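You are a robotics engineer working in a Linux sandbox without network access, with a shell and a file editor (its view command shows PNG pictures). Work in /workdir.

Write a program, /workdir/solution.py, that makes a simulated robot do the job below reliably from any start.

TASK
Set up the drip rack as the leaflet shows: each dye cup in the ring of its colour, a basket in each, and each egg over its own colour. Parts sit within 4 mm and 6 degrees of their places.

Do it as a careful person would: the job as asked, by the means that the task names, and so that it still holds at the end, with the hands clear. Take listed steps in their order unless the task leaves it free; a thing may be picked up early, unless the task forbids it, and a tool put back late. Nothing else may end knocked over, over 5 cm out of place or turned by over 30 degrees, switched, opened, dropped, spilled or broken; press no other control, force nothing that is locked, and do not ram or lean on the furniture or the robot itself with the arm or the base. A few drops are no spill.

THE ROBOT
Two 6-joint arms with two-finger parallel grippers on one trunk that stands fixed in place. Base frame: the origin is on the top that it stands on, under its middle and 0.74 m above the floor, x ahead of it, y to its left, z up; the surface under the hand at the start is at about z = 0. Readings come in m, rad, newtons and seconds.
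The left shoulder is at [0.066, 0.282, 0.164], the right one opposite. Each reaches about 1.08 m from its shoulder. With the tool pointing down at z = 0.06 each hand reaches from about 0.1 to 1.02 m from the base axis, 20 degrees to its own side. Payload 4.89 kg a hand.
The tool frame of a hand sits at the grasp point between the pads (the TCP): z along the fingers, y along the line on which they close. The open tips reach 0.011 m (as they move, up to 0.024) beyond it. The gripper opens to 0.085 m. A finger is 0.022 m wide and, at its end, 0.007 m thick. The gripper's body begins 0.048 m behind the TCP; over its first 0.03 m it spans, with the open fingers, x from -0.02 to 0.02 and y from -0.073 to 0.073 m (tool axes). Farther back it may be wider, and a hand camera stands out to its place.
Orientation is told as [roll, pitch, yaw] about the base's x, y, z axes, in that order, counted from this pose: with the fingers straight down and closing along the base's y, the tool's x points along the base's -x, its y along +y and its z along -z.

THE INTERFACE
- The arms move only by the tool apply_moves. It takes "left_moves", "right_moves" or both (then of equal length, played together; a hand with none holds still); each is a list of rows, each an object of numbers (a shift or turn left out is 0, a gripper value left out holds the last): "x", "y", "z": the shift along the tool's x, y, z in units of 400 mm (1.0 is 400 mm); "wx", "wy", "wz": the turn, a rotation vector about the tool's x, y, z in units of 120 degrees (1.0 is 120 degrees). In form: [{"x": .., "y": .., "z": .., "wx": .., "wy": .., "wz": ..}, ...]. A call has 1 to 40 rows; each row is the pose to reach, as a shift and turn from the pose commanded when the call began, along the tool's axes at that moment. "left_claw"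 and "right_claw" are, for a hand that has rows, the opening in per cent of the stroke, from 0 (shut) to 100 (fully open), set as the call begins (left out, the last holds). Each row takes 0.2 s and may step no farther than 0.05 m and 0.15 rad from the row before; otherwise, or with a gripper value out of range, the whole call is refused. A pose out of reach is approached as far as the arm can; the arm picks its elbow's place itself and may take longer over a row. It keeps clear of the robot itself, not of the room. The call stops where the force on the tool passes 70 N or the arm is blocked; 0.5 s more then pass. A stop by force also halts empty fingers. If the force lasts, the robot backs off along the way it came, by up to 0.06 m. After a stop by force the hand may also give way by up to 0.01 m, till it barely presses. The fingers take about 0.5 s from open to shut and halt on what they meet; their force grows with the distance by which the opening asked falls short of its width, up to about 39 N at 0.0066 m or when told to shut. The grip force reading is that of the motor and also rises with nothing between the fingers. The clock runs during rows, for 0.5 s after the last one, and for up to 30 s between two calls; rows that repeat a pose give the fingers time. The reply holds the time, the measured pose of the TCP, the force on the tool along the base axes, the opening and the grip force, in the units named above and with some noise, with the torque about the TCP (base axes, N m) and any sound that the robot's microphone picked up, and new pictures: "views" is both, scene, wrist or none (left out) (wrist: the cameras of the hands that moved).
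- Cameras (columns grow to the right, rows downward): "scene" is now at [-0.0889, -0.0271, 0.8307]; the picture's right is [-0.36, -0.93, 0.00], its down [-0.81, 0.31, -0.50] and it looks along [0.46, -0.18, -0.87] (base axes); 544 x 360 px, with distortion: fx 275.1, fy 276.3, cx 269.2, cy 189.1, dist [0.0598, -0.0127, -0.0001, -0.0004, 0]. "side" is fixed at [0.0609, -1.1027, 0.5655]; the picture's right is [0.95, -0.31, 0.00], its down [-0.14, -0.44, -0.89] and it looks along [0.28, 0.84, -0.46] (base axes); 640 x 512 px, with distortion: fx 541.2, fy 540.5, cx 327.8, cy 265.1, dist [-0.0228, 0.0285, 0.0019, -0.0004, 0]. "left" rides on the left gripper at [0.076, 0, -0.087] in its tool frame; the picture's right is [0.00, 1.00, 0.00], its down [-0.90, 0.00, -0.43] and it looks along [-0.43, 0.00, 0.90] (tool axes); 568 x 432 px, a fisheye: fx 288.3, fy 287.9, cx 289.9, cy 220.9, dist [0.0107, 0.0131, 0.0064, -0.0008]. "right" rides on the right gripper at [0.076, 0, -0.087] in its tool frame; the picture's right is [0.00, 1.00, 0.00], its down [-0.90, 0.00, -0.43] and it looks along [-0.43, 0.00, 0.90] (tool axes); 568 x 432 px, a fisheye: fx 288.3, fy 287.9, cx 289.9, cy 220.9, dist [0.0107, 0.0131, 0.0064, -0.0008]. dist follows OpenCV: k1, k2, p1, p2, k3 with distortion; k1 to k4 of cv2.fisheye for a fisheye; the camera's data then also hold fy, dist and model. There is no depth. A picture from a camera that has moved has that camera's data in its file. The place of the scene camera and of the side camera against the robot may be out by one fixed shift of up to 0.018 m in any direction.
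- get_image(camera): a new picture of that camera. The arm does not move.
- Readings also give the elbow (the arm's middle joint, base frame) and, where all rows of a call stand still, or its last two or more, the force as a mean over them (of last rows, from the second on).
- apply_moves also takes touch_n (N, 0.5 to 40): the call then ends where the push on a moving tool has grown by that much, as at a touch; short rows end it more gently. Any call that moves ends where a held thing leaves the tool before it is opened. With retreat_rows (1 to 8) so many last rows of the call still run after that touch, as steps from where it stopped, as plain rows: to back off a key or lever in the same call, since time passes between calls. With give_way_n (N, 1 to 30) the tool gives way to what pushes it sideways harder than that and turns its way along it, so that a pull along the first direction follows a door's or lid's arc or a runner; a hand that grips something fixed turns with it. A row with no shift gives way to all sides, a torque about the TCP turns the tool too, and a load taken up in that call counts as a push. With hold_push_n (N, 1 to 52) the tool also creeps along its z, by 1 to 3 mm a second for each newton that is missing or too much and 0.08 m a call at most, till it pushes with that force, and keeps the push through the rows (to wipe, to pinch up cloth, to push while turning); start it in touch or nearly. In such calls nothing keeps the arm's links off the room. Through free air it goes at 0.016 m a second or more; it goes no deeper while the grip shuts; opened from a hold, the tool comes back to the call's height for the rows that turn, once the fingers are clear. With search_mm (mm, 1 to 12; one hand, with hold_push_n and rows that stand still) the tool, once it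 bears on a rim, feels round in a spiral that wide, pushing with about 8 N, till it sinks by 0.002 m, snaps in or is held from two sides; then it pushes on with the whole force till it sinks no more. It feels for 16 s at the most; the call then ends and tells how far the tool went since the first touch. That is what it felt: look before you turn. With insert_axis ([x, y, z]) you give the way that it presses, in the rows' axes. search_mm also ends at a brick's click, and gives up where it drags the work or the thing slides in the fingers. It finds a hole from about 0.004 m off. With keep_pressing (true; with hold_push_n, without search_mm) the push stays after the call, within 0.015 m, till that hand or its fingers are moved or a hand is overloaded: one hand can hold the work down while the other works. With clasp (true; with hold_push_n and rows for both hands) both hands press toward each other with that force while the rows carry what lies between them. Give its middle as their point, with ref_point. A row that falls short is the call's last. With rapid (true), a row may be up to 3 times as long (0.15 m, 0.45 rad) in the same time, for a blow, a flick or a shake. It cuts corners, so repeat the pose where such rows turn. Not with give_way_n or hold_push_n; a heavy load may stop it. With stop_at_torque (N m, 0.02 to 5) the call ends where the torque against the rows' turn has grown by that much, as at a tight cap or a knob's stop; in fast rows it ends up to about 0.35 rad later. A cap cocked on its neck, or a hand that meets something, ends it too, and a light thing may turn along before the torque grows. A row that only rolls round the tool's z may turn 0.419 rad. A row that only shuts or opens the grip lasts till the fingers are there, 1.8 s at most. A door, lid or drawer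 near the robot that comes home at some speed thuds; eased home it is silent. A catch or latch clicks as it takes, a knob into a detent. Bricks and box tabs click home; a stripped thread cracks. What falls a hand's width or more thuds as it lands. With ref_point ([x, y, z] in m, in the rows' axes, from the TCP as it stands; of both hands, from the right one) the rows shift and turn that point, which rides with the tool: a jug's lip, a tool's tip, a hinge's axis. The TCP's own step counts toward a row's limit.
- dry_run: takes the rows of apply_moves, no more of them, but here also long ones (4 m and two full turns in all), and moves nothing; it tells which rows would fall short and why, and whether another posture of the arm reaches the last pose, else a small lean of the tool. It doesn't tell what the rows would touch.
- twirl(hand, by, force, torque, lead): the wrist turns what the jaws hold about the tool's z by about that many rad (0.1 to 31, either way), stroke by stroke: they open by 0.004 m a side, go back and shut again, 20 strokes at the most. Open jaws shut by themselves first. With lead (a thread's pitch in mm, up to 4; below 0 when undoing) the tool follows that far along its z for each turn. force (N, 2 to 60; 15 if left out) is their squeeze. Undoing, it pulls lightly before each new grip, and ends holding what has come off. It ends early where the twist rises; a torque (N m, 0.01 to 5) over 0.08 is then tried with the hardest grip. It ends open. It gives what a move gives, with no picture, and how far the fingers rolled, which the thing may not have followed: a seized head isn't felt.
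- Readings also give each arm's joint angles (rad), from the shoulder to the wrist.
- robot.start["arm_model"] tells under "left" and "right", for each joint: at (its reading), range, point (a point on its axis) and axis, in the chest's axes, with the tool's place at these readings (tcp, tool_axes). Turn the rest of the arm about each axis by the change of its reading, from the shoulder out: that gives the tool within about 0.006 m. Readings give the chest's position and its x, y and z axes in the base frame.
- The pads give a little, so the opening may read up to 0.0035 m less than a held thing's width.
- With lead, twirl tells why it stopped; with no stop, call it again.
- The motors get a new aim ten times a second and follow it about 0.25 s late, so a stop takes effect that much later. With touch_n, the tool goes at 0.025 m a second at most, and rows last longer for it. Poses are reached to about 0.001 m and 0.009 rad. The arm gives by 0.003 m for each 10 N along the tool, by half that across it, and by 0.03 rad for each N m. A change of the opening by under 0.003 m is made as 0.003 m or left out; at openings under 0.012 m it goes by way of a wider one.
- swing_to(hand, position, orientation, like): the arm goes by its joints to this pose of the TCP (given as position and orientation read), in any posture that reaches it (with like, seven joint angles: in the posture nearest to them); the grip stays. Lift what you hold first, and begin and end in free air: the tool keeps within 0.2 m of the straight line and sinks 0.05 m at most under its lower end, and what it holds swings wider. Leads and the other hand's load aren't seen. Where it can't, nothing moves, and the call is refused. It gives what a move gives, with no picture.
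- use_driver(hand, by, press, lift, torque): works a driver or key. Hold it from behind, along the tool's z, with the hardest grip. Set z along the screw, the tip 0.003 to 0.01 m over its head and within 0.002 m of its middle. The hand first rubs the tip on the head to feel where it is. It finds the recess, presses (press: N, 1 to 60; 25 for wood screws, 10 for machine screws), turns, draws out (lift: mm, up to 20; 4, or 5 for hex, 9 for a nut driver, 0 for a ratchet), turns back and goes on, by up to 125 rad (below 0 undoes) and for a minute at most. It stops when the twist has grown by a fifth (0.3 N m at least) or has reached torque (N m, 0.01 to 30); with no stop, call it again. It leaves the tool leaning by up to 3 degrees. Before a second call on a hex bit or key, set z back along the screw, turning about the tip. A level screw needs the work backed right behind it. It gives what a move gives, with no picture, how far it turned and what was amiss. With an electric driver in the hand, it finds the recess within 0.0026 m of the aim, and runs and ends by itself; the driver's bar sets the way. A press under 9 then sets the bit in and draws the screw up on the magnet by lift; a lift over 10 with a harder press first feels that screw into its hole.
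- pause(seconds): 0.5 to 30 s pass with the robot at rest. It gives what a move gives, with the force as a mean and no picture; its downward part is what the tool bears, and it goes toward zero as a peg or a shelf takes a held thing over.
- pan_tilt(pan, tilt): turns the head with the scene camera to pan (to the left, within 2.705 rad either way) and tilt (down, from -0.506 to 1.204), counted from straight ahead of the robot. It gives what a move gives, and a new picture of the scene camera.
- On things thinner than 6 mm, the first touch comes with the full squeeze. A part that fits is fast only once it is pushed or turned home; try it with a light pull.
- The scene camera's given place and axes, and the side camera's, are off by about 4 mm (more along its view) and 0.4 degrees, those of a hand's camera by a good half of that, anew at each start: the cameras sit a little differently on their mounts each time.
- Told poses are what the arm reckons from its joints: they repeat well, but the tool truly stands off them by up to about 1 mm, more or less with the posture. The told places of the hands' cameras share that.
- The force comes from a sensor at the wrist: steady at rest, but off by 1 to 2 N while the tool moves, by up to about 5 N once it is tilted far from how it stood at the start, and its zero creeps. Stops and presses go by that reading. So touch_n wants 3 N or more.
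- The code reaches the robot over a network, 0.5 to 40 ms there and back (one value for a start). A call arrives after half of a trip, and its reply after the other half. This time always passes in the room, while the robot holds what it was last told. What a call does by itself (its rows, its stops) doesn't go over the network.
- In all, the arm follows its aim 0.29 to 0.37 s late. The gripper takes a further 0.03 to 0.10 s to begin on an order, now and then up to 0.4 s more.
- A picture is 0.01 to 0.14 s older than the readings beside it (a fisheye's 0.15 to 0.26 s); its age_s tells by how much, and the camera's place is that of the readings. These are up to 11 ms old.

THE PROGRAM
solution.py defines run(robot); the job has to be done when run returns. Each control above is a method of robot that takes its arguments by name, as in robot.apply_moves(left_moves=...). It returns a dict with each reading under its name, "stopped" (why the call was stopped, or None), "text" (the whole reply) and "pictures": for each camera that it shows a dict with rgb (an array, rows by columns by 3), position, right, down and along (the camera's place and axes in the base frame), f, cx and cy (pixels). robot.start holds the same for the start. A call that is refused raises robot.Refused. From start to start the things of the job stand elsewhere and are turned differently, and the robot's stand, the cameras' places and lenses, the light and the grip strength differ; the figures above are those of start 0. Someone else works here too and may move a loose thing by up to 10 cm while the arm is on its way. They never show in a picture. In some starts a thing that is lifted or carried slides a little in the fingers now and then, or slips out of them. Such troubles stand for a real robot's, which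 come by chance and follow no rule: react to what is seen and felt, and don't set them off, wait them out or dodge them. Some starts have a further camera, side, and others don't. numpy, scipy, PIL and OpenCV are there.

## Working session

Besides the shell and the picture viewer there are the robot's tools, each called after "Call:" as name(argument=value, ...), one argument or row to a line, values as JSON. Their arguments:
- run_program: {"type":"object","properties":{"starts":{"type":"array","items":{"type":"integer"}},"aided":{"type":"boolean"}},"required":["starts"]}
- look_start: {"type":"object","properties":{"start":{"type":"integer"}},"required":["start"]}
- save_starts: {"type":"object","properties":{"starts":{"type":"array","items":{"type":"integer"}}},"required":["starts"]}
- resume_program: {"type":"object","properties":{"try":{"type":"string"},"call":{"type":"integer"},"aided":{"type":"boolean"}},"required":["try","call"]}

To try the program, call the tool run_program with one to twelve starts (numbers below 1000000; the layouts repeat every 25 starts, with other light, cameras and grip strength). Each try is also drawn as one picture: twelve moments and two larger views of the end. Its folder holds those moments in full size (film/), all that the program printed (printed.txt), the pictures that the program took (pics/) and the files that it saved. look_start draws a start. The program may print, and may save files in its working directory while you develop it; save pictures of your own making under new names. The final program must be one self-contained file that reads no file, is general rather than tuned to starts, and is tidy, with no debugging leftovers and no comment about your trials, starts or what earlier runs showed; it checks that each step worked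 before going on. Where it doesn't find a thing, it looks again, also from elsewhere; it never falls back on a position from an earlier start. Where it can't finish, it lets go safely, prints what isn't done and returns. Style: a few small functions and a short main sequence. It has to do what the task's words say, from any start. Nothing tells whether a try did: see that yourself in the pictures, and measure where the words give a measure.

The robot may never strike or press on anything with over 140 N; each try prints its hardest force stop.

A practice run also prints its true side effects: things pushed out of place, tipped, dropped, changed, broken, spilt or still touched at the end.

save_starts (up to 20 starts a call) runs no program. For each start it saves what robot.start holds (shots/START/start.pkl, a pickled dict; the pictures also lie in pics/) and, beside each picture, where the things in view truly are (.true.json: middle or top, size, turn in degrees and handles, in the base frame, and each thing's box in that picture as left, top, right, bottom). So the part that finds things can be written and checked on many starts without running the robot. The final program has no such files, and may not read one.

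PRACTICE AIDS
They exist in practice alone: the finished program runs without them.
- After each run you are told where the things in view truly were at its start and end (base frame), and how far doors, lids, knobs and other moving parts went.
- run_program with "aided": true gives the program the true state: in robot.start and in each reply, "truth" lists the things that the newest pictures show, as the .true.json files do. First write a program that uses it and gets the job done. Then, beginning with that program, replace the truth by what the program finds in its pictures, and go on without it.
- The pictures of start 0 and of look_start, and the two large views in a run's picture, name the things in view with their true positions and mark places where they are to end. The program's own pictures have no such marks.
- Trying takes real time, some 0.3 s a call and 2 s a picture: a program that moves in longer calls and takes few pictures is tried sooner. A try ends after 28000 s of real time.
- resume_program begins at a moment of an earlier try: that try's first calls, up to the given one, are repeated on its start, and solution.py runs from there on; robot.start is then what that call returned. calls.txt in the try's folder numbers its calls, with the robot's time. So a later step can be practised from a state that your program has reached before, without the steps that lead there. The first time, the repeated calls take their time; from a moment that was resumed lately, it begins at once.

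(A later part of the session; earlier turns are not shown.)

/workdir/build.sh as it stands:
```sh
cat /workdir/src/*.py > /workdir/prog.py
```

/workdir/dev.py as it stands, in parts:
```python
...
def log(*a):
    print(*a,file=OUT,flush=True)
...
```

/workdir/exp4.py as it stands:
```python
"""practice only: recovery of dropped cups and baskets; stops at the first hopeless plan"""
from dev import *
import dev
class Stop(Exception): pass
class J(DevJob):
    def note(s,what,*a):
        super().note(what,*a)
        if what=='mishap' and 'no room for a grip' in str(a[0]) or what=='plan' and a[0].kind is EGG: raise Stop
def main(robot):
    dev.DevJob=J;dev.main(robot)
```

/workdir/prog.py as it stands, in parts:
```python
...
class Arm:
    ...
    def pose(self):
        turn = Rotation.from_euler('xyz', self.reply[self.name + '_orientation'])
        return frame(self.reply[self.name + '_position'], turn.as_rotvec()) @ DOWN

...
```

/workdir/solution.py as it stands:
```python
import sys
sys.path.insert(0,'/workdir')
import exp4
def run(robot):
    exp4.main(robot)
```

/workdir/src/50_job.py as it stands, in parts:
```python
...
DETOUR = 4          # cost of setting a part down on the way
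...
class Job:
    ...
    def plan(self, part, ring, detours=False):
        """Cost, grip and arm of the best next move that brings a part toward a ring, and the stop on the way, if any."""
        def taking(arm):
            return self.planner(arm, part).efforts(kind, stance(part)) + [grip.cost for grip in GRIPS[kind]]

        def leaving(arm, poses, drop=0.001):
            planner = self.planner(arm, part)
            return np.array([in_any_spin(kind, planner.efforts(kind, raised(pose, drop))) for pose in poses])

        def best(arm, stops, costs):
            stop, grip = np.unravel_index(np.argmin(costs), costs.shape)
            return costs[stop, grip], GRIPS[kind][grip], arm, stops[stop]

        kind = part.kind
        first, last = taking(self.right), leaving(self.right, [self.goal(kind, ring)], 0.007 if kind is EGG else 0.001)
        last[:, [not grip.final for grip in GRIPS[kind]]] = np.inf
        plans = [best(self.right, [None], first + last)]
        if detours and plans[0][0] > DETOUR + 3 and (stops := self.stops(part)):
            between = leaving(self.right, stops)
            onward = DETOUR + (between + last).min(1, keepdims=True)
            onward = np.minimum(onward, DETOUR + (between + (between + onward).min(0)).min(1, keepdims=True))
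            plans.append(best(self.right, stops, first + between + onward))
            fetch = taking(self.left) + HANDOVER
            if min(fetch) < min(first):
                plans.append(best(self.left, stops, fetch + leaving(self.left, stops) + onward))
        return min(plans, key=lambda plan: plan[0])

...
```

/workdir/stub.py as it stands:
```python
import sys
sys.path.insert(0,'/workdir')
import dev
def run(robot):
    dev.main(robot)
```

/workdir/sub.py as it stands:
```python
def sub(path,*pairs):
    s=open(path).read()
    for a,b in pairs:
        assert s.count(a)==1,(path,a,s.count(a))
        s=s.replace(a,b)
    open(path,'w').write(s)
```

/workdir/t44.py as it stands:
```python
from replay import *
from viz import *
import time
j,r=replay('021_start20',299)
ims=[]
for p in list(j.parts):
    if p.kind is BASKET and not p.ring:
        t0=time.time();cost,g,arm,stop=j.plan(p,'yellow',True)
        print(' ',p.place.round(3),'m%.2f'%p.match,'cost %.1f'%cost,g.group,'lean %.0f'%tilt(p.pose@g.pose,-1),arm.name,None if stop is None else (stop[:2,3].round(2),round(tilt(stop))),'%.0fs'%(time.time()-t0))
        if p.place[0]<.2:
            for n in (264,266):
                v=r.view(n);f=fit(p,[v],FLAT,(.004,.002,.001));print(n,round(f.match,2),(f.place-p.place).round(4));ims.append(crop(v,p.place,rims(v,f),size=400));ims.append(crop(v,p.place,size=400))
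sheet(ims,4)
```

View /workdir/tmp/b.png

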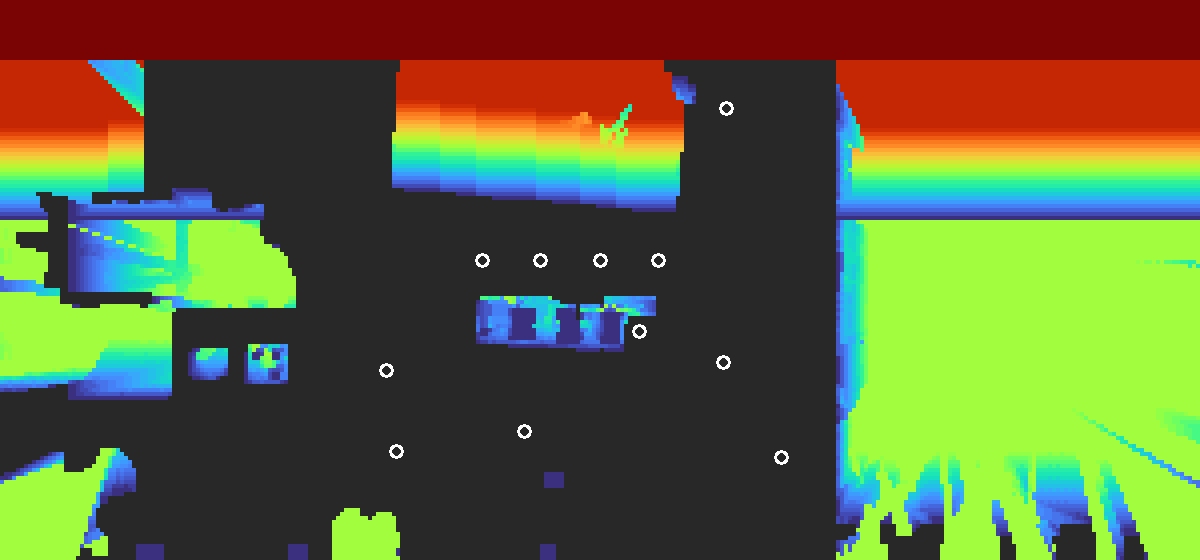

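```bash
cd /workdir && python - <<'E'
from sub import sub
sub('src/50_job.py',("""            between = leaving(self.right, stops)
            onward = DETOUR + (between + last).min(1, keepdims=True)
            onward = np.minimum(onward, DETOUR + (between + (between + onward).min(0)).min(1, keepdims=True))
""","""            between, onward = leaving(self.right, stops), np.inf
            for _ in range(3):
                onward = DETOUR + (between + np.r_[last, between + onward].min(0)).min(1, keepdims=True)
"""))
E
sh build.sh; python t44.py; sed -n '1,3p;255,263p' runs/021_start20/calls.txt; tail -1 runs/021_start20/calls.txt
```

```text
  [ 0.266 -0.536  0.014] m0.75 cost 21.6 (0.009, 165, 0) lean 8 right (array([ 0.52, -0.55]), 157) 31s
  [ 0.647 -0.539  0.014] m0.74 cost 34.8 (0.005, -165, 195) lean 9 right (array([ 0.49, -0.61]), 157) 27s
  [ 0.123 -0.623  0.014] m0.65 cost inf (0.009, -180, 0) lean 23 right None 29s
264 0.58 [-0.      0.0004 -0.    ]
266 0.48 [ 0.0003  0.0006 -0.    ]
1 2.0 s swing_to
2 3.4 s swing_to
3 4.9 s swing_to
255 523.8 s apply_moves
256 528.8 s apply_moves
257 529.8 s apply_moves
258 533.5 s apply_moves
259 534.5 s apply_moves
260 550.0 s apply_moves
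261 551.0 s apply_moves
262 552.4 s apply_moves
263 553.4 s apply_moves
542 1225.1 s apply_moves
```

Call:
resume_program(
  try="021_start20",
  call=427,
  aided=true,
)

```text
start 20: the program ran to its end; ended at 2508 s after 673 calls; force stops 0; side effects: none; picture: runs/022_start20/film.png
truly, at the start (base frame, m): red dye cup middle [0.352, -0.049, 0.038], turned -100.0 degrees; drip basket middle [0.213, -0.476, 0.026], turned -106.0 degrees; red egg middle [0.161, -0.236, 0.021], turned -107.0 degrees; yellow dye cup middle [0.256, 0.055, 0.038], turned -2.0 degrees; drip basket middle [0.116, -0.601, 0.026], turned 88.0 degrees; yellow egg middle [0.253, -0.029, 0.021], turned 23.0 degrees; green dye cup middle [0.186, -0.35, 0.038], turned 29.0 degrees; drip basket middle [0.292, -0.62, 0.026], turned 168.0 degrees; green egg middle [0.312, -0.408, 0.035], turned -93.0 degrees; blue dye cup middle [0.575, 0.068, 0.038], turned -27.0 degrees; drip basket middle [0.559, -0.557, 0.026], turned 115.0 degrees; blue egg middle [0.131, -0.044, 0.021], turned 94.0 degrees; drip rack middle [0.417, -0.305, 0.025], turned -90.0 degrees; leaflet middle [0.597, -0.247, 0.133], turned -94.0 degrees; egg holder middle [0.317, -0.306, 0.007], turned -93.0 degrees; clear cover middle [0.412, 0.18, 0.054], turned -90.0 degrees
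truly, at the end (base frame, m): red dye cup middle [0.418, -0.173, 0.056], turned -101.0 degrees; drip basket middle [0.416, -0.262, 0.1], turned -90.0 degrees; red egg middle [0.161, -0.236, 0.021], turned -107.0 degrees; yellow dye cup middle [0.416, -0.262, 0.056], turned -117.0 degrees; drip basket middle [0.419, -0.35, 0.1], turned -89.0 degrees; yellow egg middle [0.255, -0.033, 0.021], turned -66.0 degrees; green dye cup middle [0.418, -0.35, 0.056], turned -145.0 degrees; drip basket middle [0.418, -0.174, 0.1], turned -90.0 degrees; green egg middle [0.312, -0.408, 0.035], turned -93.0 degrees; blue dye cup middle [0.418, -0.438, 0.056], turned 114.0 degrees; drip basket middle [0.418, -0.437, 0.1], turned -90.0 degrees; blue egg middle [0.131, -0.044, 0.021], turned 94.0 degrees; drip rack middle [0.417, -0.305, 0.025], turned -90.0 degrees; egg holder middle [0.317, -0.306, 0.007], turned -93.0 degrees; leaflet middle [0.633, -0.257, 0.133], turned -90.0 degrees
EXC ^^^^^^^^^^^^^^^^^^^^^^^^^^^^
  File "/workdir/exp4.py", line 8, in note
    if what=='mishap' and 'no room for a grip' in str(a[0]) or what=='plan' and a[0].kind is EGG: raise Stop
                                                                                                  ^^^^^^^^^^
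exp4.Stop
```

```bash
cd /workdir; cat > lg.sh <<'E'
# short log: sh lg.sh 022_start20 [exclude pattern] [max]
grep -vE "${2:-locate| aim }" /workdir/runs/$1/log.txt | sed -E 's/stopped in row [0-9]+ \(right hand\): //; s/the force on the tool changed by as much as was asked; the/touch/; s/ +/ /g; s/; the commanded pose.*//' | cut -c1-${W:-165} | head -${3:-70}
E
sh lg.sh 022_start20
```

```text
 #47 seen red cup m0.07 err [115.3 -76.3 28.6] tilt 0.0/85 red E0.97 views 4
 #56 seen yellow cup m0.64 err [ 0.9 -0.5 0.2] tilt 0.0/0 yellow E0.36 views 4
 #66 seen green cup m0.62 err [ 1. -0.5 0.3] tilt 0.0/0 green E0.36 views 4
#66 survey 306s rack 0.58: rc0.75 bc0.76 re0.88 ye0.80 ge0.92 be0.76 wb0.71 wb0.70 wb0.66 wb0.63
#66 t1108 plan red cup at [ 0.306 -0.096 0.03 ] -> red STAGE [0.4 0. 0.03] right cost 12.8 grip (0.017, 120, 0) lean 35
 #70 grip red cup m0.75 err [ 0.2 -0.4 0.5] tilt 85.0/85 
 #75 load red cup m0.47 err [ 1. -0.3 1. ] tilt 84.1/85 | held err [ 0.6 -0.6 0.1] tilt 84.8/85 gap 66.4 F21
 #77 load red cup m0.48 err [ 0.6 0. -1.1] tilt 84.1/86 | held err [ 0.3 -0.5 0.2] tilt 85.1/86 gap 66.4 F20
 #79 load red cup m0.46 err [ 0.5 -0.5 0.9] tilt 84.7/85 | held err [ 0.6 -1. 0.7] tilt 84.9/85 gap 66.4 F20
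#113 survey 103s rack 0.58: rc0.83 bc0.80 re0.75 ye0.75 ge0.92 be0.76 wb0.73 wb0.72 wb0.68 wb0.63
#113 t1196 plan red cup at [0.401 0.003 0.03 ] -> red cost 2.5 grip (0.017, 45, 0) lean 40
 #117 grip red cup m0.83 err [2.4 0.9 0.5] tilt 85.0/85 
 #122 load red cup m0.36 err [ 2.4 0.5 -1. ] tilt 84.1/85 | held err [ 2.3 0.8 -0.2] tilt 84.9/85 gap 66.4 F20
 #124 load red cup m0.70 err [ 1.1 -0.6 -0.4] tilt 1.9/1 | held err [ 0.6 -0.4 -2.7] tilt 0.3/1 gap 66.4 F21
 #126 load red cup m0.69 err [0.5 0.3 0.4] tilt 0.9/1 | held err [ 0. 0.6 -1.5] tilt 0.2/1 gap 66.4 F21
 #140 seen red cup m0.65 err [ 1.1 -0.5 0.2] tilt 0.0/0 red E0.30 views 4
#140 t1266 plan blue cup at [0.552 0.006 0.031] -> blue STAGE [ 0.52 -0.55 0.03] right cost 22.8 grip (0.017, -90, 0) lean 5
 #144 grip blue cup m0.80 err [ 0.5 -0.4 -0.5] tilt 85.0/85 
 #146 t1285 STOP touch [ 0.542 -0.024 0.085] [-2.0, 1.9, 2.5]
 #146 MISHAP something is in the way
#178 survey 102s rack 0.58: bc0.75 re0.79 ye0.81 ge0.91 be0.77 wb0.74 wb0.70 wb0.67 wb0.63
#178 t1334 plan blue cup at [0.552 0.006 0.03 ] -> blue STAGE [0.37 0. 0.03] right cost 29.2 grip (0.017, -105, 0) lean 20
 #183 grip blue cup m0.75 err [ 0.3 -0.5 -0.5] tilt 85.0/85 
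 #185 t1372 STOP touch [ 0.544 -0.028 0.06 ] [0.1, 0.1, 1.6]
 #185 MISHAP something is in the way
 #192 t1383 MOVED leaflet [0.611, -0.256, 0.133] [0.608, -0.262, 0.133] 0
#217 survey 102s rack 0.58: bc0.78 re0.81 ye0.78 ge0.92 be0.76 wb0.74 wb0.73 wb0.67 wb0.66
#217 t1422 plan blue cup at [0.561 0.004 0.03 ] -> blue STAGE [ 0.52 -0.55 0.03] right cost 25.4 grip (0.017, -90, 0) lean 16
 #222 grip blue cup m0.78 err [ 0.7 -0.3 0.5] tilt 85.0/85 
 #227 load blue cup m0.48 err [ 0.8 -1.8 0.5] tilt 90.5/85 | held err [0.3 0.2 0.3] tilt 84.9/85 gap 67.7 F20
 #229 load blue cup m0.54 err [-1. -1.6 -1.7] tilt 84.9/86 | held err [-0.1 -0.1 0.3] tilt 85.2/86 gap 67.7 F20
 #231 load blue cup m0.52 err [0.1 0.2 0. ] tilt 88.1/85 | held err [ 0.3 -0. 0.7] tilt 85.0/85 gap 67.7 F20
#266 survey 114s rack 0.58: bc0.77 re0.75 ye0.76 ge0.91 be0.77 wb0.72 wb0.70 wb0.68 wb0.64
#266 t1533 plan blue cup at [ 0.524 -0.556 0.031] -> blue cost 2.3 grip (0.017, -45, 0) lean 40
 #271 grip blue cup m0.77 err [ 1.7 1.1 -0.5] tilt 85.0/85 
 #276 load blue cup m0.83 err [1. 0.4 2.1] tilt 85.5/85 | held err [1.5 0.8 0.3] tilt 84.5/85 gap 66.8 F21
 #279 load blue cup m0.40 err [ 1. 1. -0.3] tilt 2.9/1 | held err [-0.7 -0.4 -1. ] tilt 0.2/1 gap 66.8 F20
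 #281 load blue cup m0.35 err [-0.1 -0.9 1. ] tilt 0.9/1 | held err [-0.3 -0.6 -1. ] tilt 0.2/1 gap 66.8 F20
 #295 seen blue cup m0.63 err [1.1 0.2 0.3] tilt 0.0/0 blue E0.38 views 4
#295 t1612 plan white basket at [ 0.221 -0.477 0.03 ] -> yellow cost 2.0 grip (0.009, -15, 0) lean 32
 #299 grip white basket m0.68 err [ 0.7 0.3 -0.5] tilt 47.0/49 dyaw 0.4 
 #304 load white basket m0.38 err [ 0.1 -0. 0.8] tilt 47.5/48 dyaw 0.4 | held err [ 0.4 -0.5 -0.7] tilt 47.1/48 dyaw 0.4 gap 74.9 F20
 #306 load white basket m0.42 err [ 4.1 -0.3 -1.5] tilt 2.6/2 dyaw 4.2 | held err [ 0.8 -0.3 -0.4] tilt 0.1/2 dyaw 4.1 gap 74.3 F20
 #308 load white basket m0.36 err [ 3.7 1.8 -1.7] tilt 1.4/2 dyaw 4.6 | held err [ 0.8 0.2 -0.3] tilt 0.3/2 dyaw 4.6 gap 74.3 F20
 #322 seen white basket m0.65 err [ 0.8 -0.3 -0. ] tilt 0.1/0 dyaw -0.0 yellow E0.67 views 4
#322 t1673 plan white basket at [ 0.418 -0.261 0.097] -> yellow REDO cost 2.5 grip (0.009, 0, 15) lean 0
 #326 grip white basket m0.65 err [ 0.8 -0.3 -0. ] tilt 0.1/0 dyaw -0.0 
 #331 load white basket m0.50 err [1.5 0.1 1.6] tilt 1.7/0 dyaw -0.1 | held err [ 1.6 -0.1 0.6] tilt 0.4/0 dyaw -0.0 gap 73.6 F21
 #345 seen white basket m0.68 err [ 1.5 0.1 -0.2] tilt 0.1/0 dyaw 1.0 yellow E0.17 views 4
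#345 t1723 plan white basket at [ 0.266 -0.536 0.014] -> red STAGE [ 0.52 -0.55 0.01] right cost 20.0 grip (0.009, 165, 0) lean 8
 #349 grip white basket m0.72 err [ 0.7 -0.7 -0.3] tilt 157.0/157 dyaw -177.2 
 #354 load white basket m0.30 err [-0.2 -0.4 0.5] tilt 157.2/157 dyaw -177.1 | held err [ 0.2 -0.6 -0.4] tilt 157.0/157 dyaw -177.1 gap 74.9 F21
 #356 load white basket m0.34 err [ 1.6 -2.2 -4.8] tilt 150.5/157 dyaw -176.6 | held err [ 0.5 -0.1 -0.4] tilt 157.2/157 dyaw -176.5 gap 74.9 F21
 #358 load white basket m0.37 err [ 1. 0.8 -0.6] tilt 157.5/157 dyaw -177.2 | held err [ 0.7 -0.1 -0.7] tilt 156.7/157 dyaw -177.2 gap 74.9 F21
#392 survey 109s rack 0.58: re0.80 ye0.82 ge0.92 be0.77 wb0.73 wb0.63 wb0.63
#392 t1833 plan white basket at [ 0.647 -0.539 0.014] -> red STAGE [0.43 0. 0.01] right cost 40.3 grip (0.005, -165, 195) lean 9
 #395 t1870 MOVED leaflet [0.608, -0.262, 0.133] [0.636, -0.27, 0.136] 2
 #397 t1872 MOVED leaflet [0.636, -0.27, 0.136] [0.633, -0.257, 0.133] 0
 #397 grip white basket m0.73 err [ 0.8 -1. -0.3] tilt 157.0/157 dyaw 176.7 
 #402 load white basket m0.42 err [ 0.9 -0.2 1.4] tilt 156.0/157 dyaw 176.7 | held err [ 1.5 -1.1 0.2] tilt 157.0/157 dyaw 176.7 gap 74.0 F20
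 #405 load white basket m0.24 err [-3. -0.2 1.4] tilt 163.5/157 dyaw 176.7 | held err [-0.7 0.6 -0. ] tilt 156.8/157 dyaw 176.7 gap 74.0 F21
 #407 load white basket m0.22 err [ 4. -2.6 5.8] tilt 163.9/157 dyaw 176.2 | held err [-1.5 -0. 0.1] tilt 157.3/157 dyaw 176.3 gap 74.0 F20
#442 survey 113s rack 0.58: re0.80 ye0.82 ge0.92 be0.75 wb0.68 wb0.65 wb0.63
#442 t1956 plan white basket at [0.433 0.003 0.014] -> red STAGE [0.16 0.06 0.04] right cost 14.3 grip (0.005, 135, 0) lean 22
 #446 grip white basket m0.68 err [ 2.4 0.6 -0.3] tilt 157.0/157 dyaw -179.0 
 #451 load white basket m0.18 err [-0.2 -0.6 -2.2] tilt 150.3/157 dyaw -178.9 | held err [ 1.3 -0.5 -0.3] tilt 157.0/157 dyaw -179.0 gap 74.9 F21
 #453 load white basket m0.44 err [ 2. 6.7 -0.6] tilt 62.2/70 dyaw 1.1 | held err [ 0.1 -0.3 -1.8] tilt 69.9/70 dyaw 1.3 gap 74.9 F20
 #455 load white basket m0.31 err [-0.4 -2.5 1.1] tilt 73.1/70 dyaw 1.0 | held err [-0.5 0.4 -1.7] tilt 70.0/70 dyaw 0.9 gap 74.9 F21
 #457 t2012 STOP touch [0.165 0.053 0.044] [1.6, 0.6, -1.7]
 #462 t2021 MOVED yellow egg [0.253, -0.029, 0.021] [0.255, -0.033, 0.021] 90
```

```bash
cd /workdir && sh lg.sh 022_start20 "locate| aim | load " 200 | tail -28
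```

```text
 #521 grip white basket m0.65 err [ 1.4 1. -0.3] tilt 157.0/157 dyaw 176.9 
#566 survey 105s rack 0.58: re0.77 ye0.79 ge0.90 be0.78 wb0.84 wb0.64
#566 t2253 plan white basket at [ 0.267 -0.577 0.023] -> red cost 1.6 grip (0.009, -15, 270) lean 15
 #572 grip white basket m0.84 err [ 0.4 -0. -0.4] tilt 0.0/0 dyaw 1.0 
 #595 seen white basket m0.70 err [ 1.5 0.2 -0.1] tilt 0.2/0 dyaw -0.0 red E0.23 views 4
#595 t2329 plan white basket at [ 0.123 -0.623 0.014] -> green STAGE [ 0.55 -0.58 0.04] right cost 26.8 grip (0.005, 135, 15) lean 23
 #600 grip white basket m0.64 err [ 0. -0. -0.3] tilt 157.0/157 dyaw 177.9 
#644 survey 90s rack 0.58: re0.78 ye0.78 ge0.92 be0.76 wb0.84
#644 t2440 plan white basket at [ 0.527 -0.578 0.023] -> green cost 1.4 grip (0.009, 0, 45) lean 0
 #649 grip white basket m0.84 err [ 0.6 -0.5 -0.4] tilt 0.0/0 dyaw -1.0 
 #673 seen white basket m0.68 err [ 0.9 0.1 -0.1] tilt 0.1/0 dyaw -0.0 green E0.47 views 4
#673 t2508 plan blue egg at [ 0.132 -0.045 0.021] -> blue cost 4.6 grip (0.006, 60, 0) lean 30
Traceback (most recent call last):
 File "/workdir/dev.py", line 78, in main
 prog.run(spy)
 ~~~~~~~~^^^^^
 File "/workdir/prog.py", line 1108, in run
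 job.bring()
 ~~~~~~~~~^^
 File "/workdir/prog.py", line 1081, in bring
 self.note('plan', part, ring, cost, grip, stop, arm)
 ~~~~~~~~~^^^^^^^^^^^^^^^^^^^^^^^^^^^^^^^^^^^^^^^^^^^
 File "/workdir/exp4.py", line 8, in note
 if what=='mishap' and 'no room for a grip' in str(a[0]) or what=='plan' and a[0].kind is EGG: raise Stop
 ^^^^^^^^^^
exp4.Stop

END calls 673 t 2508 rss 295 MB cpu 404 s
```

```bash
cd /workdir; cp stub.py solution.py; free -m; cat /sys/fs/cgroup/memory.max 2>/dev/null; df -h /workdir | tail -1; du -sh runs; grep -h END runs/01[5-7]*/log.txt
```

```text
               total        used        free      shared  buff/cache   available
Mem:            3984         302        3729          13         152        3682
Swap:              0           0           0
/dev/vda        252G  5.9G   76G   8% /
2.5G	runs
END calls 564 t 1222 rss 294 MB cpu 107 s
END calls 688 t 1426 rss 295 MB cpu 204 s
END calls 605 t 1312 rss 295 MB cpu 119 s
END calls 569 t 1208 rss 301 MB cpu 101 s
END calls 562 t 1170 rss 294 MB cpu 192 s
END calls 857 t 1819 rss 295 MB cpu 213 s
END calls 1204 t 2544 rss 302 MB cpu 186 s
END calls 1298 t 2683 rss 301 MB cpu 203 s
END calls 1273 t 2730 rss 295 MB cpu 211 s
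```

Call:
run_program(
  starts=[700,703,704,707,708,709,711,713,724],
  aided=true,
)

```text
start 700: the program ran to its end; ended at 1242 s after 584 calls; force stops 0; side effects: none; picture: runs/023_start700/film.png
truly, at the start (base frame, m): red dye cup middle [0.383, 0.049, 0.038], turned -63.0 degrees; drip basket middle [0.202, -0.422, 0.026], turned 161.0 degrees; red egg middle [0.179, -0.1, 0.021], turned 49.0 degrees; yellow dye cup middle [0.221, 0.135, 0.038], turned -82.0 degrees; drip basket middle [0.185, -0.534, 0.026], turned 110.0 degrees; yellow egg middle [0.39, 0.151, 0.021], turned 105.0 degrees; green dye cup middle [0.163, 0.009, 0.038], turned -145.0 degrees; drip basket middle [0.347, -0.502, 0.026], turned -87.0 degrees; green egg middle [0.41, -0.594, 0.021], turned 156.0 degrees; blue dye cup middle [0.518, 0.119, 0.038], turned -169.0 degrees; drip basket middle [0.602, -0.527, 0.026], turned 21.0 degrees; blue egg middle [0.28, 0.0, 0.021], turned 79.0 degrees; clear cover middle [0.412, 0.28, 0.054], turned -90.0 degrees; steel post middle [0.262, 0.245, 0.066], turned -90.0 degrees; green pen holder middle [0.34, -0.755, 0.042], turned -90.0 degrees; egg tray middle [0.435, 0.465, 0.021], turned -90.0 degrees
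truly, at the end (base frame, m): red dye cup middle [0.418, -0.073, 0.056], turned 56.0 degrees; drip basket middle [0.418, -0.336, 0.1], turned -91.0 degrees; red egg middle [0.418, -0.072, 0.1], turned 132.0 degrees; yellow dye cup middle [0.418, -0.161, 0.056], turned -22.0 degrees; drip basket middle [0.417, -0.161, 0.1], turned -88.0 degrees; yellow egg middle [0.417, -0.161, 0.1], turned 155.0 degrees; green dye cup middle [0.418, -0.248, 0.056], turned 154.0 degrees; drip basket middle [0.418, -0.248, 0.1], turned -88.0 degrees; green egg middle [0.418, -0.248, 0.1], turned 116.0 degrees; blue dye cup middle [0.417, -0.337, 0.056], turned -95.0 degrees; drip basket middle [0.418, -0.072, 0.1], turned -90.0 degrees; blue egg middle [0.418, -0.336, 0.1], turned 123.0 degrees; drip rack middle [0.417, -0.205, 0.025], turned -90.0 degrees; egg holder middle [0.272, -0.205, 0.007], turned -90.0 degrees; leaflet middle [0.591, -0.244, 0.133], turned -88.0 degrees; steel post middle [0.262, 0.245, 0.066], turned -90.0 degrees

start 703: the program ran to its end; ended at 1289 s after 608 calls; force stops 0; side effects: none; picture: runs/023_start703/film.png
truly, at the start (base frame, m): red dye cup middle [0.411, -0.055, 0.038], turned -88.0 degrees; drip basket middle [0.372, -0.678, 0.026], turned 172.0 degrees; red egg middle [0.159, -0.215, 0.021], turned 95.0 degrees; yellow dye cup middle [0.082, -0.116, 0.038], turned 3.0 degrees; drip basket middle [0.181, -0.614, 0.026], turned -101.0 degrees; yellow egg middle [0.307, -0.113, 0.021], turned -61.0 degrees; green dye cup middle [0.191, -0.082, 0.038], turned -115.0 degrees; drip basket middle [0.615, -0.598, 0.026], turned -11.0 degrees; green egg middle [0.196, -0.339, 0.021], turned -86.0 degrees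; blue dye cup middle [0.506, 0.007, 0.038], turned 87.0 degrees; drip basket middle [0.464, -0.569, 0.026], turned -102.0 degrees; blue egg middle [0.23, -0.49, 0.021], turned -35.0 degrees; green pen holder middle [0.34, -0.855, 0.042], turned -90.0 degrees; clear cover middle [0.412, 0.18, 0.054], turned -90.0 degrees; leaflet middle [0.585, -1.02, 0.133], turned -90.0 degrees; thumb nut middle [0.272, -0.86, 0.008], turned -90.0 degrees
truly, at the end (base frame, m): red dye cup middle [0.416, -0.173, 0.056], turned 108.0 degrees; drip basket middle [0.416, -0.173, 0.1], turned -89.0 degrees; red egg middle [0.416, -0.173, 0.1], turned 139.0 degrees; yellow dye cup middle [0.417, -0.262, 0.056], turned -97.0 degrees; drip basket middle [0.416, -0.437, 0.1], turned -92.0 degrees; yellow egg middle [0.417, -0.263, 0.1], turned 139.0 degrees; green dye cup middle [0.418, -0.349, 0.056], turned -26.0 degrees; drip basket middle [0.417, -0.263, 0.1], turned -92.0 degrees; green egg middle [0.417, -0.35, 0.1], turned 146.0 degrees; blue dye cup middle [0.416, -0.437, 0.056], turned 12.0 degrees; drip basket middle [0.417, -0.35, 0.1], turned -91.0 degrees; blue egg middle [0.416, -0.437, 0.1], turned -141.0 degrees; drip rack middle [0.417, -0.305, 0.025], turned -90.0 degrees; egg holder middle [0.272, -0.305, 0.007], turned -90.0 degrees; leaflet middle [0.608, -0.29, 0.133], turned -90.0 degrees; steel post middle [0.262, 0.145, 0.066], turned -90.0 degrees

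start 704: the program ran to its end; ended at 1371 s after 625 calls; force stops 0; side effects: none; picture: runs/023_start704/film.png
truly, at the start (base frame, m): red dye cup middle [0.104, 0.026, 0.038], turned 94.0 degrees; drip basket middle [0.304, -0.523, 0.026], turned 17.0 degrees; red egg middle [0.288, -0.331, 0.035], turned -88.0 degrees; yellow dye cup middle [0.325, 0.004, 0.038], turned 174.0 degrees; drip basket middle [0.14, -0.61, 0.026], turned 154.0 degrees; yellow egg middle [0.166, -0.279, 0.021], turned 100.0 degrees; green dye cup middle [0.149, -0.13, 0.038], turned 125.0 degrees; drip basket middle [0.28, -0.642, 0.026], turned -73.0 degrees; green egg middle [0.29, -0.098, 0.021], turned -153.0 degrees; blue dye cup middle [0.548, 0.077, 0.038], turned 27.0 degrees; drip basket middle [0.587, -0.611, 0.026], turned -9.0 degrees; blue egg middle [0.183, -0.377, 0.021], turned 155.0 degrees; green pen holder middle [0.34, -0.855, 0.042], turned -90.0 degrees; clear cover middle [0.412, 0.18, 0.054], turned -90.0 degrees; leaflet middle [0.585, -1.02, 0.133], turned -90.0 degrees; thumb nut middle [0.272, -0.86, 0.008], turned -90.0 degrees
truly, at the end (base frame, m): red dye cup middle [0.417, -0.173, 0.056], turned -57.0 degrees; drip basket middle [0.304, -0.523, 0.026], turned 17.0 degrees; red egg middle [0.288, -0.331, 0.035], turned -88.0 degrees; yellow dye cup middle [0.417, -0.262, 0.056], turned -20.0 degrees; drip basket middle [0.14, -0.61, 0.026], turned 154.0 degrees; yellow egg middle [0.166, -0.279, 0.021], turned 100.0 degrees; green dye cup middle [0.417, -0.35, 0.056], turned 115.0 degrees; drip basket middle [0.28, -0.642, 0.026], turned -73.0 degrees; green egg middle [0.29, -0.098, 0.021], turned -153.0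 degrees; blue dye cup middle [0.653, -0.059, 0.034], turned -42.0 degrees; drip basket middle [0.587, -0.611, 0.026], turned -9.0 degrees; blue egg middle [0.183, -0.377, 0.021], turned 155.0 degrees; drip rack middle [0.417, -0.305, 0.025], turned -90.0 degrees; egg holder middle [0.287, -0.297, 0.007], turned -88.0 degrees; leaflet middle [0.591, -0.262, 0.133], turned -90.0 degrees
Not done: the cup of the blue ring is not in the rack.
Not done: the basket of the red ring is not in the rack.
Not done: the basket of the yellow ring is not in the rack.
Not done: the basket of the green ring is not in the rack.
Not done: the basket of the blue ring is not in the rack.
Not done: the egg of the red ring is not in the rack.
Not done: the egg of the yellow ring is not in the rack.
Not done: the egg of the green ring is not in the rack.
Not done: the egg of the blue ring is not in the rack.

start 707: the program ran to its end; ended at 1210 s after 549 calls; force stops 0; side effects: none; picture: runs/023_start707/film.png
truly, at the start (base frame, m): red dye cup middle [0.302, -0.085, 0.038], turned -129.0 degrees; drip basket middle [0.23, -0.515, 0.026], turned -76.0 degrees; red egg middle [0.295, -0.339, 0.035], turned -87.0 degrees; yellow dye cup middle [0.316, 0.036, 0.038], turned -142.0 degrees; drip basket middle [0.22, -0.634, 0.026], turned -99.0 degrees; yellow egg middle [0.416, 0.049, 0.021], turned -38.0 degrees; green dye cup middle [0.183, -0.123, 0.038], turned -169.0 degrees; drip basket middle [0.333, -0.628, 0.026], turned -135.0 degrees; green egg middle [0.208, -0.413, 0.021], turned 152.0 degrees; blue dye cup middle [0.514, -0.013, 0.038], turned -86.0 degrees; drip basket middle [0.587, -0.609, 0.026], turned 154.0 degrees; blue egg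 middle [0.168, -0.216, 0.021], turned 103.0 degrees; green pen holder middle [0.34, -0.855, 0.042], turned -90.0 degrees; clear cover middle [0.412, 0.18, 0.054], turned -90.0 degrees; leaflet middle [0.585, -1.02, 0.133], turned -90.0 degrees; thumb nut middle [0.272, -0.86, 0.008], turned -90.0 degrees
truly, at the end (base frame, m): red dye cup middle [0.418, -0.172, 0.056], turned -39.0 degrees; drip basket middle [0.418, -0.437, 0.1], turned -89.0 degrees; red egg middle [0.418, -0.172, 0.1], turned 148.0 degrees; yellow dye cup middle [0.417, -0.26, 0.056], turned 8.0 degrees; drip basket middle [0.417, -0.348, 0.1], turned -92.0 degrees; yellow egg middle [0.418, -0.261, 0.1], turned 158.0 degrees; green dye cup middle [0.417, -0.348, 0.056], turned -50.0 degrees; drip basket middle [0.417, -0.261, 0.1], turned -89.0 degrees; green egg middle [0.417, -0.348, 0.1], turned 124.0 degrees; blue dye cup middle [0.418, -0.436, 0.056], turned 49.0 degrees; drip basket middle [0.417, -0.172, 0.1], turned -90.0 degrees; blue egg middle [0.418, -0.437, 0.1], turned -32.0 degrees; drip rack middle [0.417, -0.305, 0.025], turned -90.0 degrees; egg holder middle [0.293, -0.305, 0.007], turned -87.0 degrees; leaflet middle [0.614, -0.31, 0.133], turned -90.0 degrees; steel post middle [0.262, 0.145, 0.066], turned -90.0 degrees

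start 708: the program ran to its end; ended at 1950 s after 903 calls; force stops 0; side effects: none; picture: runs/023_start708/film.png
truly, at the start (base frame, m): red dye cup middle [0.21, -0.392, 0.038], turned 57.0 degrees; drip basket middle [0.176, -0.63, 0.026], turned -178.0 degrees; red egg middle [0.317, -0.809, 0.021], turned -9.0 degrees; yellow dye cup middle [0.6, -0.296, 0.038], turned 6.0 degrees; drip basket middle [0.133, -0.821, 0.026], turned -58.0 degrees; yellow egg middle [0.272, -0.503, 0.035], turned -90.0 degrees; green dye cup middle [0.213, -0.282, 0.038], turned 172.0 degrees; drip basket middle [0.454, -0.911, 0.026], turned 90.0 degrees; green egg middle [0.146, -0.537, 0.021], turned -62.0 degrees; blue dye cup middle [0.469, -0.308, 0.038], turned 147.0 degrees; drip basket middle [0.555, -0.918, 0.026], turned 160.0 degrees; blue egg middle [0.324, -0.432, 0.021], turned -163.0 degrees; clear cover middle [0.412, -0.12, 0.054], turned -90.0 degrees; steel post middle [0.262, -0.155, 0.066], turned -90.0 degrees; egg tray middle [0.435, 0.065, 0.021], turned -90.0 degrees; carrying knob middle [0.262, -0.07, 0.017], turned -90.0 degrees
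truly, at the end (base frame, m): red dye cup middle [0.417, -0.472, 0.056], turned 72.0 degrees; drip basket middle [0.416, -0.56, 0.1], turned -91.0 degrees; red egg middle [0.418, -0.472, 0.1], turned -101.0 degrees; yellow dye cup middle [0.416, -0.56, 0.056], turned -3.0 degrees; drip basket middle [0.418, -0.65, 0.1], turned -89.0 degrees; yellow egg middle [0.416, -0.559, 0.1], turned -163.0 degrees; green dye cup middle [0.418, -0.65, 0.056], turned -71.0 degrees; drip basket middle [0.418, -0.472, 0.1], turned -89.0 degrees; green egg middle [0.418, -0.649, 0.1], turned -130.0 degrees; blue dye cup middle [0.417, -0.736, 0.056], turned 86.0 degrees; drip basket middle [0.416, -0.735, 0.1], turned -90.0 degrees; blue egg middle [0.416, -0.735, 0.1], turned -170.0 degrees; drip rack middle [0.417, -0.605, 0.025], turned -90.0 degrees; leaflet middle [0.591, -0.613, 0.133], turned -88.0 degrees; egg holder middle [0.272, -0.605, 0.007], turned -90.0 degrees; steel post middle [0.262, -0.155, 0.066], turned -90.0 degrees

start 709: the program ran to its end; ended at 1364 s after 633 calls; force stops 0; side effects: none; picture: runs/023_start709/film.png
truly, at the start (base frame, m): red dye cup middle [0.41, 0.2, 0.038], turned -1.0 degrees; drip basket middle [0.241, -0.396, 0.026], turned 94.0 degrees; red egg middle [0.201, -0.134, 0.021], turned 90.0 degrees; yellow dye cup middle [0.306, 0.206, 0.038], turned 178.0 degrees; drip basket middle [0.38, -0.508, 0.026], turned 91.0 degrees; yellow egg middle [0.168, -0.269, 0.021], turned 105.0 degrees; green dye cup middle [0.224, 0.093, 0.038], turned -104.0 degrees; drip basket middle [0.397, -0.412, 0.026], turned 85.0 degrees; green egg middle [0.14, -0.021, 0.021], turned 26.0 degrees; blue dye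 cup middle [0.618, 0.148, 0.038], turned -5.0 degrees; drip basket middle [0.611, -0.435, 0.026], turned 57.0 degrees; blue egg middle [0.259, -0.293, 0.021], turned 107.0 degrees; leaflet middle [0.592, -0.13, 0.133], turned -86.0 degrees; clear cover middle [0.412, 0.38, 0.054], turned -90.0 degrees; drip rack middle [0.417, -0.105, 0.025], turned -90.0 degrees; egg tray middle [0.435, 0.565, 0.021], turned -90.0 degrees
truly, at the end (base frame, m): red dye cup middle [0.418, 0.026, 0.056], turned -136.0 degrees; drip basket middle [0.42, 0.026, 0.1], turned -92.0 degrees; red egg middle [0.419, 0.026, 0.1], turned -139.0 degrees; yellow dye cup middle [0.417, -0.06, 0.056], turned 103.0 degrees; drip basket middle [0.418, -0.061, 0.1], turned -91.0 degrees; yellow egg middle [0.418, -0.062, 0.1], turned 149.0 degrees; green dye cup middle [0.418, -0.15, 0.056], turned 31.0 degrees; drip basket middle [0.418, -0.15, 0.1], turned -92.0 degrees; green egg middle [0.418, -0.15, 0.1], turned 146.0 degrees; blue dye cup middle [0.418, -0.236, 0.056], turned -159.0 degrees; drip basket middle [0.419, -0.236, 0.1], turned -89.0 degrees; blue egg middle [0.419, -0.236, 0.1], turned 121.0 degrees; drip rack middle [0.417, -0.105, 0.025], turned -90.0 degrees; leaflet middle [0.592, -0.13, 0.133], turned -86.0 degrees; egg holder middle [0.272, -0.105, 0.007], turned -90.0 degrees; steel post middle [0.262, 0.345, 0.066], turned -90.0 degrees

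start 711: the program ran to its end; ended at 1489 s after 664 calls; force stops 0; side effects: none; picture: runs/023_start711/film.png
truly, at the start (base frame, m): red dye cup middle [0.372, 0.164, 0.038], turned -64.0 degrees; drip basket middle [0.092, -0.213, 0.026], turned -86.0 degrees; red egg middle [0.318, -0.5, 0.021], turned -132.0 degrees; yellow dye cup middle [0.113, 0.211, 0.038], turned 156.0 degrees; drip basket middle [0.196, -0.339, 0.026], turned -74.0 degrees; yellow egg middle [0.189, -0.191, 0.021], turned 123.0 degrees; green dye cup middle [0.23, 0.113, 0.038], turned -135.0 degrees; drip basket middle [0.371, -0.386, 0.026], turned -31.0 degrees; green egg middle [0.133, -0.006, 0.021], turned -114.0 degrees; blue dye cup middle [0.51, 0.209, 0.038], turned -158.0 degrees; drip basket middle [0.542, -0.407, 0.026], turned -90.0 degrees; blue egg middle [0.297, -0.283, 0.021], turned -180.0 degrees; clear cover middle [0.412, 0.38, 0.054], turned -90.0 degrees; leaflet middle [0.578, -0.094, 0.133], turned -90.0 degrees; egg tray middle [0.435, 0.565, 0.021], turned -90.0 degrees; drip rack middle [0.417, -0.105, 0.025], turned -90.0 degrees
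truly, at the end (base frame, m): red dye cup middle [0.418, 0.026, 0.056], turned -154.0 degrees; drip basket middle [0.417, 0.025, 0.1], turned -94.0 degrees; red egg middle [0.417, 0.025, 0.1], turned 141.0 degrees; yellow dye cup middle [0.418, -0.062, 0.056], turned -24.0 degrees; drip basket middle [0.418, -0.15, 0.1], turned -89.0 degrees; yellow egg middle [0.418, -0.062, 0.1], turned 133.0 degrees; green dye cup middle [0.418, -0.149, 0.056], turned 136.0 degrees; drip basket middle [0.418, -0.062, 0.1], turned -90.0 degrees; green egg middle [0.418, -0.15, 0.1], turned 146.0 degrees; blue dye cup middle [0.416, -0.237, 0.056], turned -68.0 degrees; drip basket middle [0.417, -0.238, 0.1], turned -89.0 degrees; blue egg middle [0.417, -0.238, 0.1], turned 161.0 degrees; drip rack middle [0.417, -0.105, 0.025], turned -90.0 degrees; leaflet middle [0.578, -0.094, 0.133], turned -90.0 degrees; egg holder middle [0.272, -0.105, 0.007], turned -90.0 degrees; steel post middle [0.262, 0.345, 0.066], turned -90.0 degrees

start 713: the program ran to its end; ended at 1527 s after 687 calls; force stops 0; side effects: none; picture: runs/023_start713/film.png
truly, at the start (base frame, m): red dye cup middle [0.302, -0.265, 0.038], turned -89.0 degrees; drip basket middle [0.28, -0.816, 0.026], turned -163.0 degrees; red egg middle [0.43, -0.881, 0.021], turned 73.0 degrees; yellow dye cup middle [0.189, -0.348, 0.038], turned -178.0 degrees; drip basket middle [0.158, -0.87, 0.026], turned 178.0 degrees; yellow egg middle [0.59, -0.347, 0.021], turned -144.0 degrees; green dye cup middle [0.14, -0.626, 0.038], turned -36.0 degrees; drip basket middle [0.419, -0.968, 0.026], turned 93.0 degrees; green egg middle [0.182, -0.782, 0.021], turned -78.0 degrees;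 blue dye cup middle [0.489, -0.337, 0.038], turned -87.0 degrees; drip basket middle [0.292, -0.947, 0.026], turned 166.0 degrees; blue egg middle [0.333, -0.355, 0.021], turned 166.0 degrees; clear cover middle [0.412, -0.12, 0.054], turned -90.0 degrees; steel post middle [0.262, -0.155, 0.066], turned -90.0 degrees; carrying knob middle [0.262, -0.07, 0.017], turned -90.0 degrees; egg tray middle [0.435, 0.065, 0.021], turned -90.0 degrees
truly, at the end (base frame, m): red dye cup middle [0.417, -0.474, 0.056], turned 151.0 degrees; drip basket middle [0.417, -0.561, 0.1], turned -92.0 degrees; red egg middle [0.416, -0.473, 0.1], turned -146.0 degrees; yellow dye cup middle [0.417, -0.561, 0.056], turned -178.0 degrees; drip basket middle [0.416, -0.473, 0.1], turned -90.0 degrees; yellow egg middle [0.417, -0.561, 0.1], turned -147.0 degrees; green dye cup middle [0.417, -0.649, 0.056], turned 85.0 degrees; drip basket middle [0.416, -0.65, 0.1], turned -90.0 degrees; green egg middle [0.416, -0.65, 0.1], turned -133.0 degrees; blue dye cup middle [0.416, -0.737, 0.056], turned 9.0 degrees; drip basket middle [0.417, -0.736, 0.1], turned -89.0 degrees; blue egg middle [0.416, -0.736, 0.1], turned -171.0 degrees; drip rack middle [0.417, -0.605, 0.025], turned -90.0 degrees; egg holder middle [0.272, -0.605, 0.007], turned -90.0 degrees; leaflet middle [0.596, -0.655, 0.133], turned -90.0 degrees; steel post middle [0.262, -0.155, 0.066], turned -90.0 degrees

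start 724: the program ran to its end; ended at 1382 s after 651 calls; force stops 0; side effects: none; picture: runs/023_start724/film.png
truly, at the start (base frame, m): red dye cup middle [0.387, 0.243, 0.038], turned -9.0 degrees; drip basket middle [0.163, -0.312, 0.026], turned -154.0 degrees; red egg middle [0.092, -0.173, 0.021], turned -160.0 degrees; yellow dye cup middle [0.277, 0.144, 0.038], turned 81.0 degrees; drip basket middle [0.209, -0.437, 0.026], turned -97.0 degrees; yellow egg middle [0.116, 0.182, 0.021], turned 29.0 degrees; green dye cup middle [0.152, 0.089, 0.038], turned 6.0 degrees; drip basket middle [0.378, -0.402, 0.026], turned -24.0 degrees; green egg middle [0.02, -0.289, 0.021], turned -82.0 degrees; blue dye cup middle [0.487, 0.163, 0.038], turned -86.0 degrees; drip basket middle [0.501, -0.405, 0.026], turned -179.0 degrees; blue egg middle [0.129, -0.028, 0.021], turned 5.0 degrees; leaflet middle [0.566, -0.105, 0.133], turned -90.0 degrees; drip rack middle [0.367, -0.105, 0.025], turned -90.0 degrees; leaflet middle [0.571, 0.745, 0.133], turned -90.0 degrees; clear cover middle [0.362, 0.38, 0.054], turned -90.0 degrees
truly, at the end (base frame, m): red dye cup middle [0.366, 0.027, 0.056], turned 36.0 degrees; drip basket middle [0.368, -0.238, 0.1], turned -92.0 degrees; red egg middle [0.365, 0.027, 0.1], turned -155.0 degrees; yellow dye cup middle [0.368, -0.06, 0.056], turned 171.0 degrees; drip basket middle [0.365, 0.027, 0.1], turned -93.0 degrees; yellow egg middle [0.368, -0.061, 0.1], turned -170.0 degrees; green dye cup middle [0.367, -0.149, 0.056], turned -40.0 degrees; drip basket middle [0.368, -0.061, 0.1], turned -88.0 degrees; green egg middle [0.367, -0.149, 0.1], turned -19.0 degrees; blue dye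 cup middle [0.368, -0.238, 0.056], turned -114.0 degrees; drip basket middle [0.366, -0.149, 0.1], turned -92.0 degrees; blue egg middle [0.368, -0.238, 0.1], turned -47.0 degrees; drip rack middle [0.367, -0.105, 0.025], turned -90.0 degrees; egg holder middle [0.222, -0.105, 0.007], turned -90.0 degrees; leaflet middle [0.566, -0.105, 0.133], turned -90.0 degrees; steel post middle [0.212, 0.345, 0.066], turned -90.0 degrees
```

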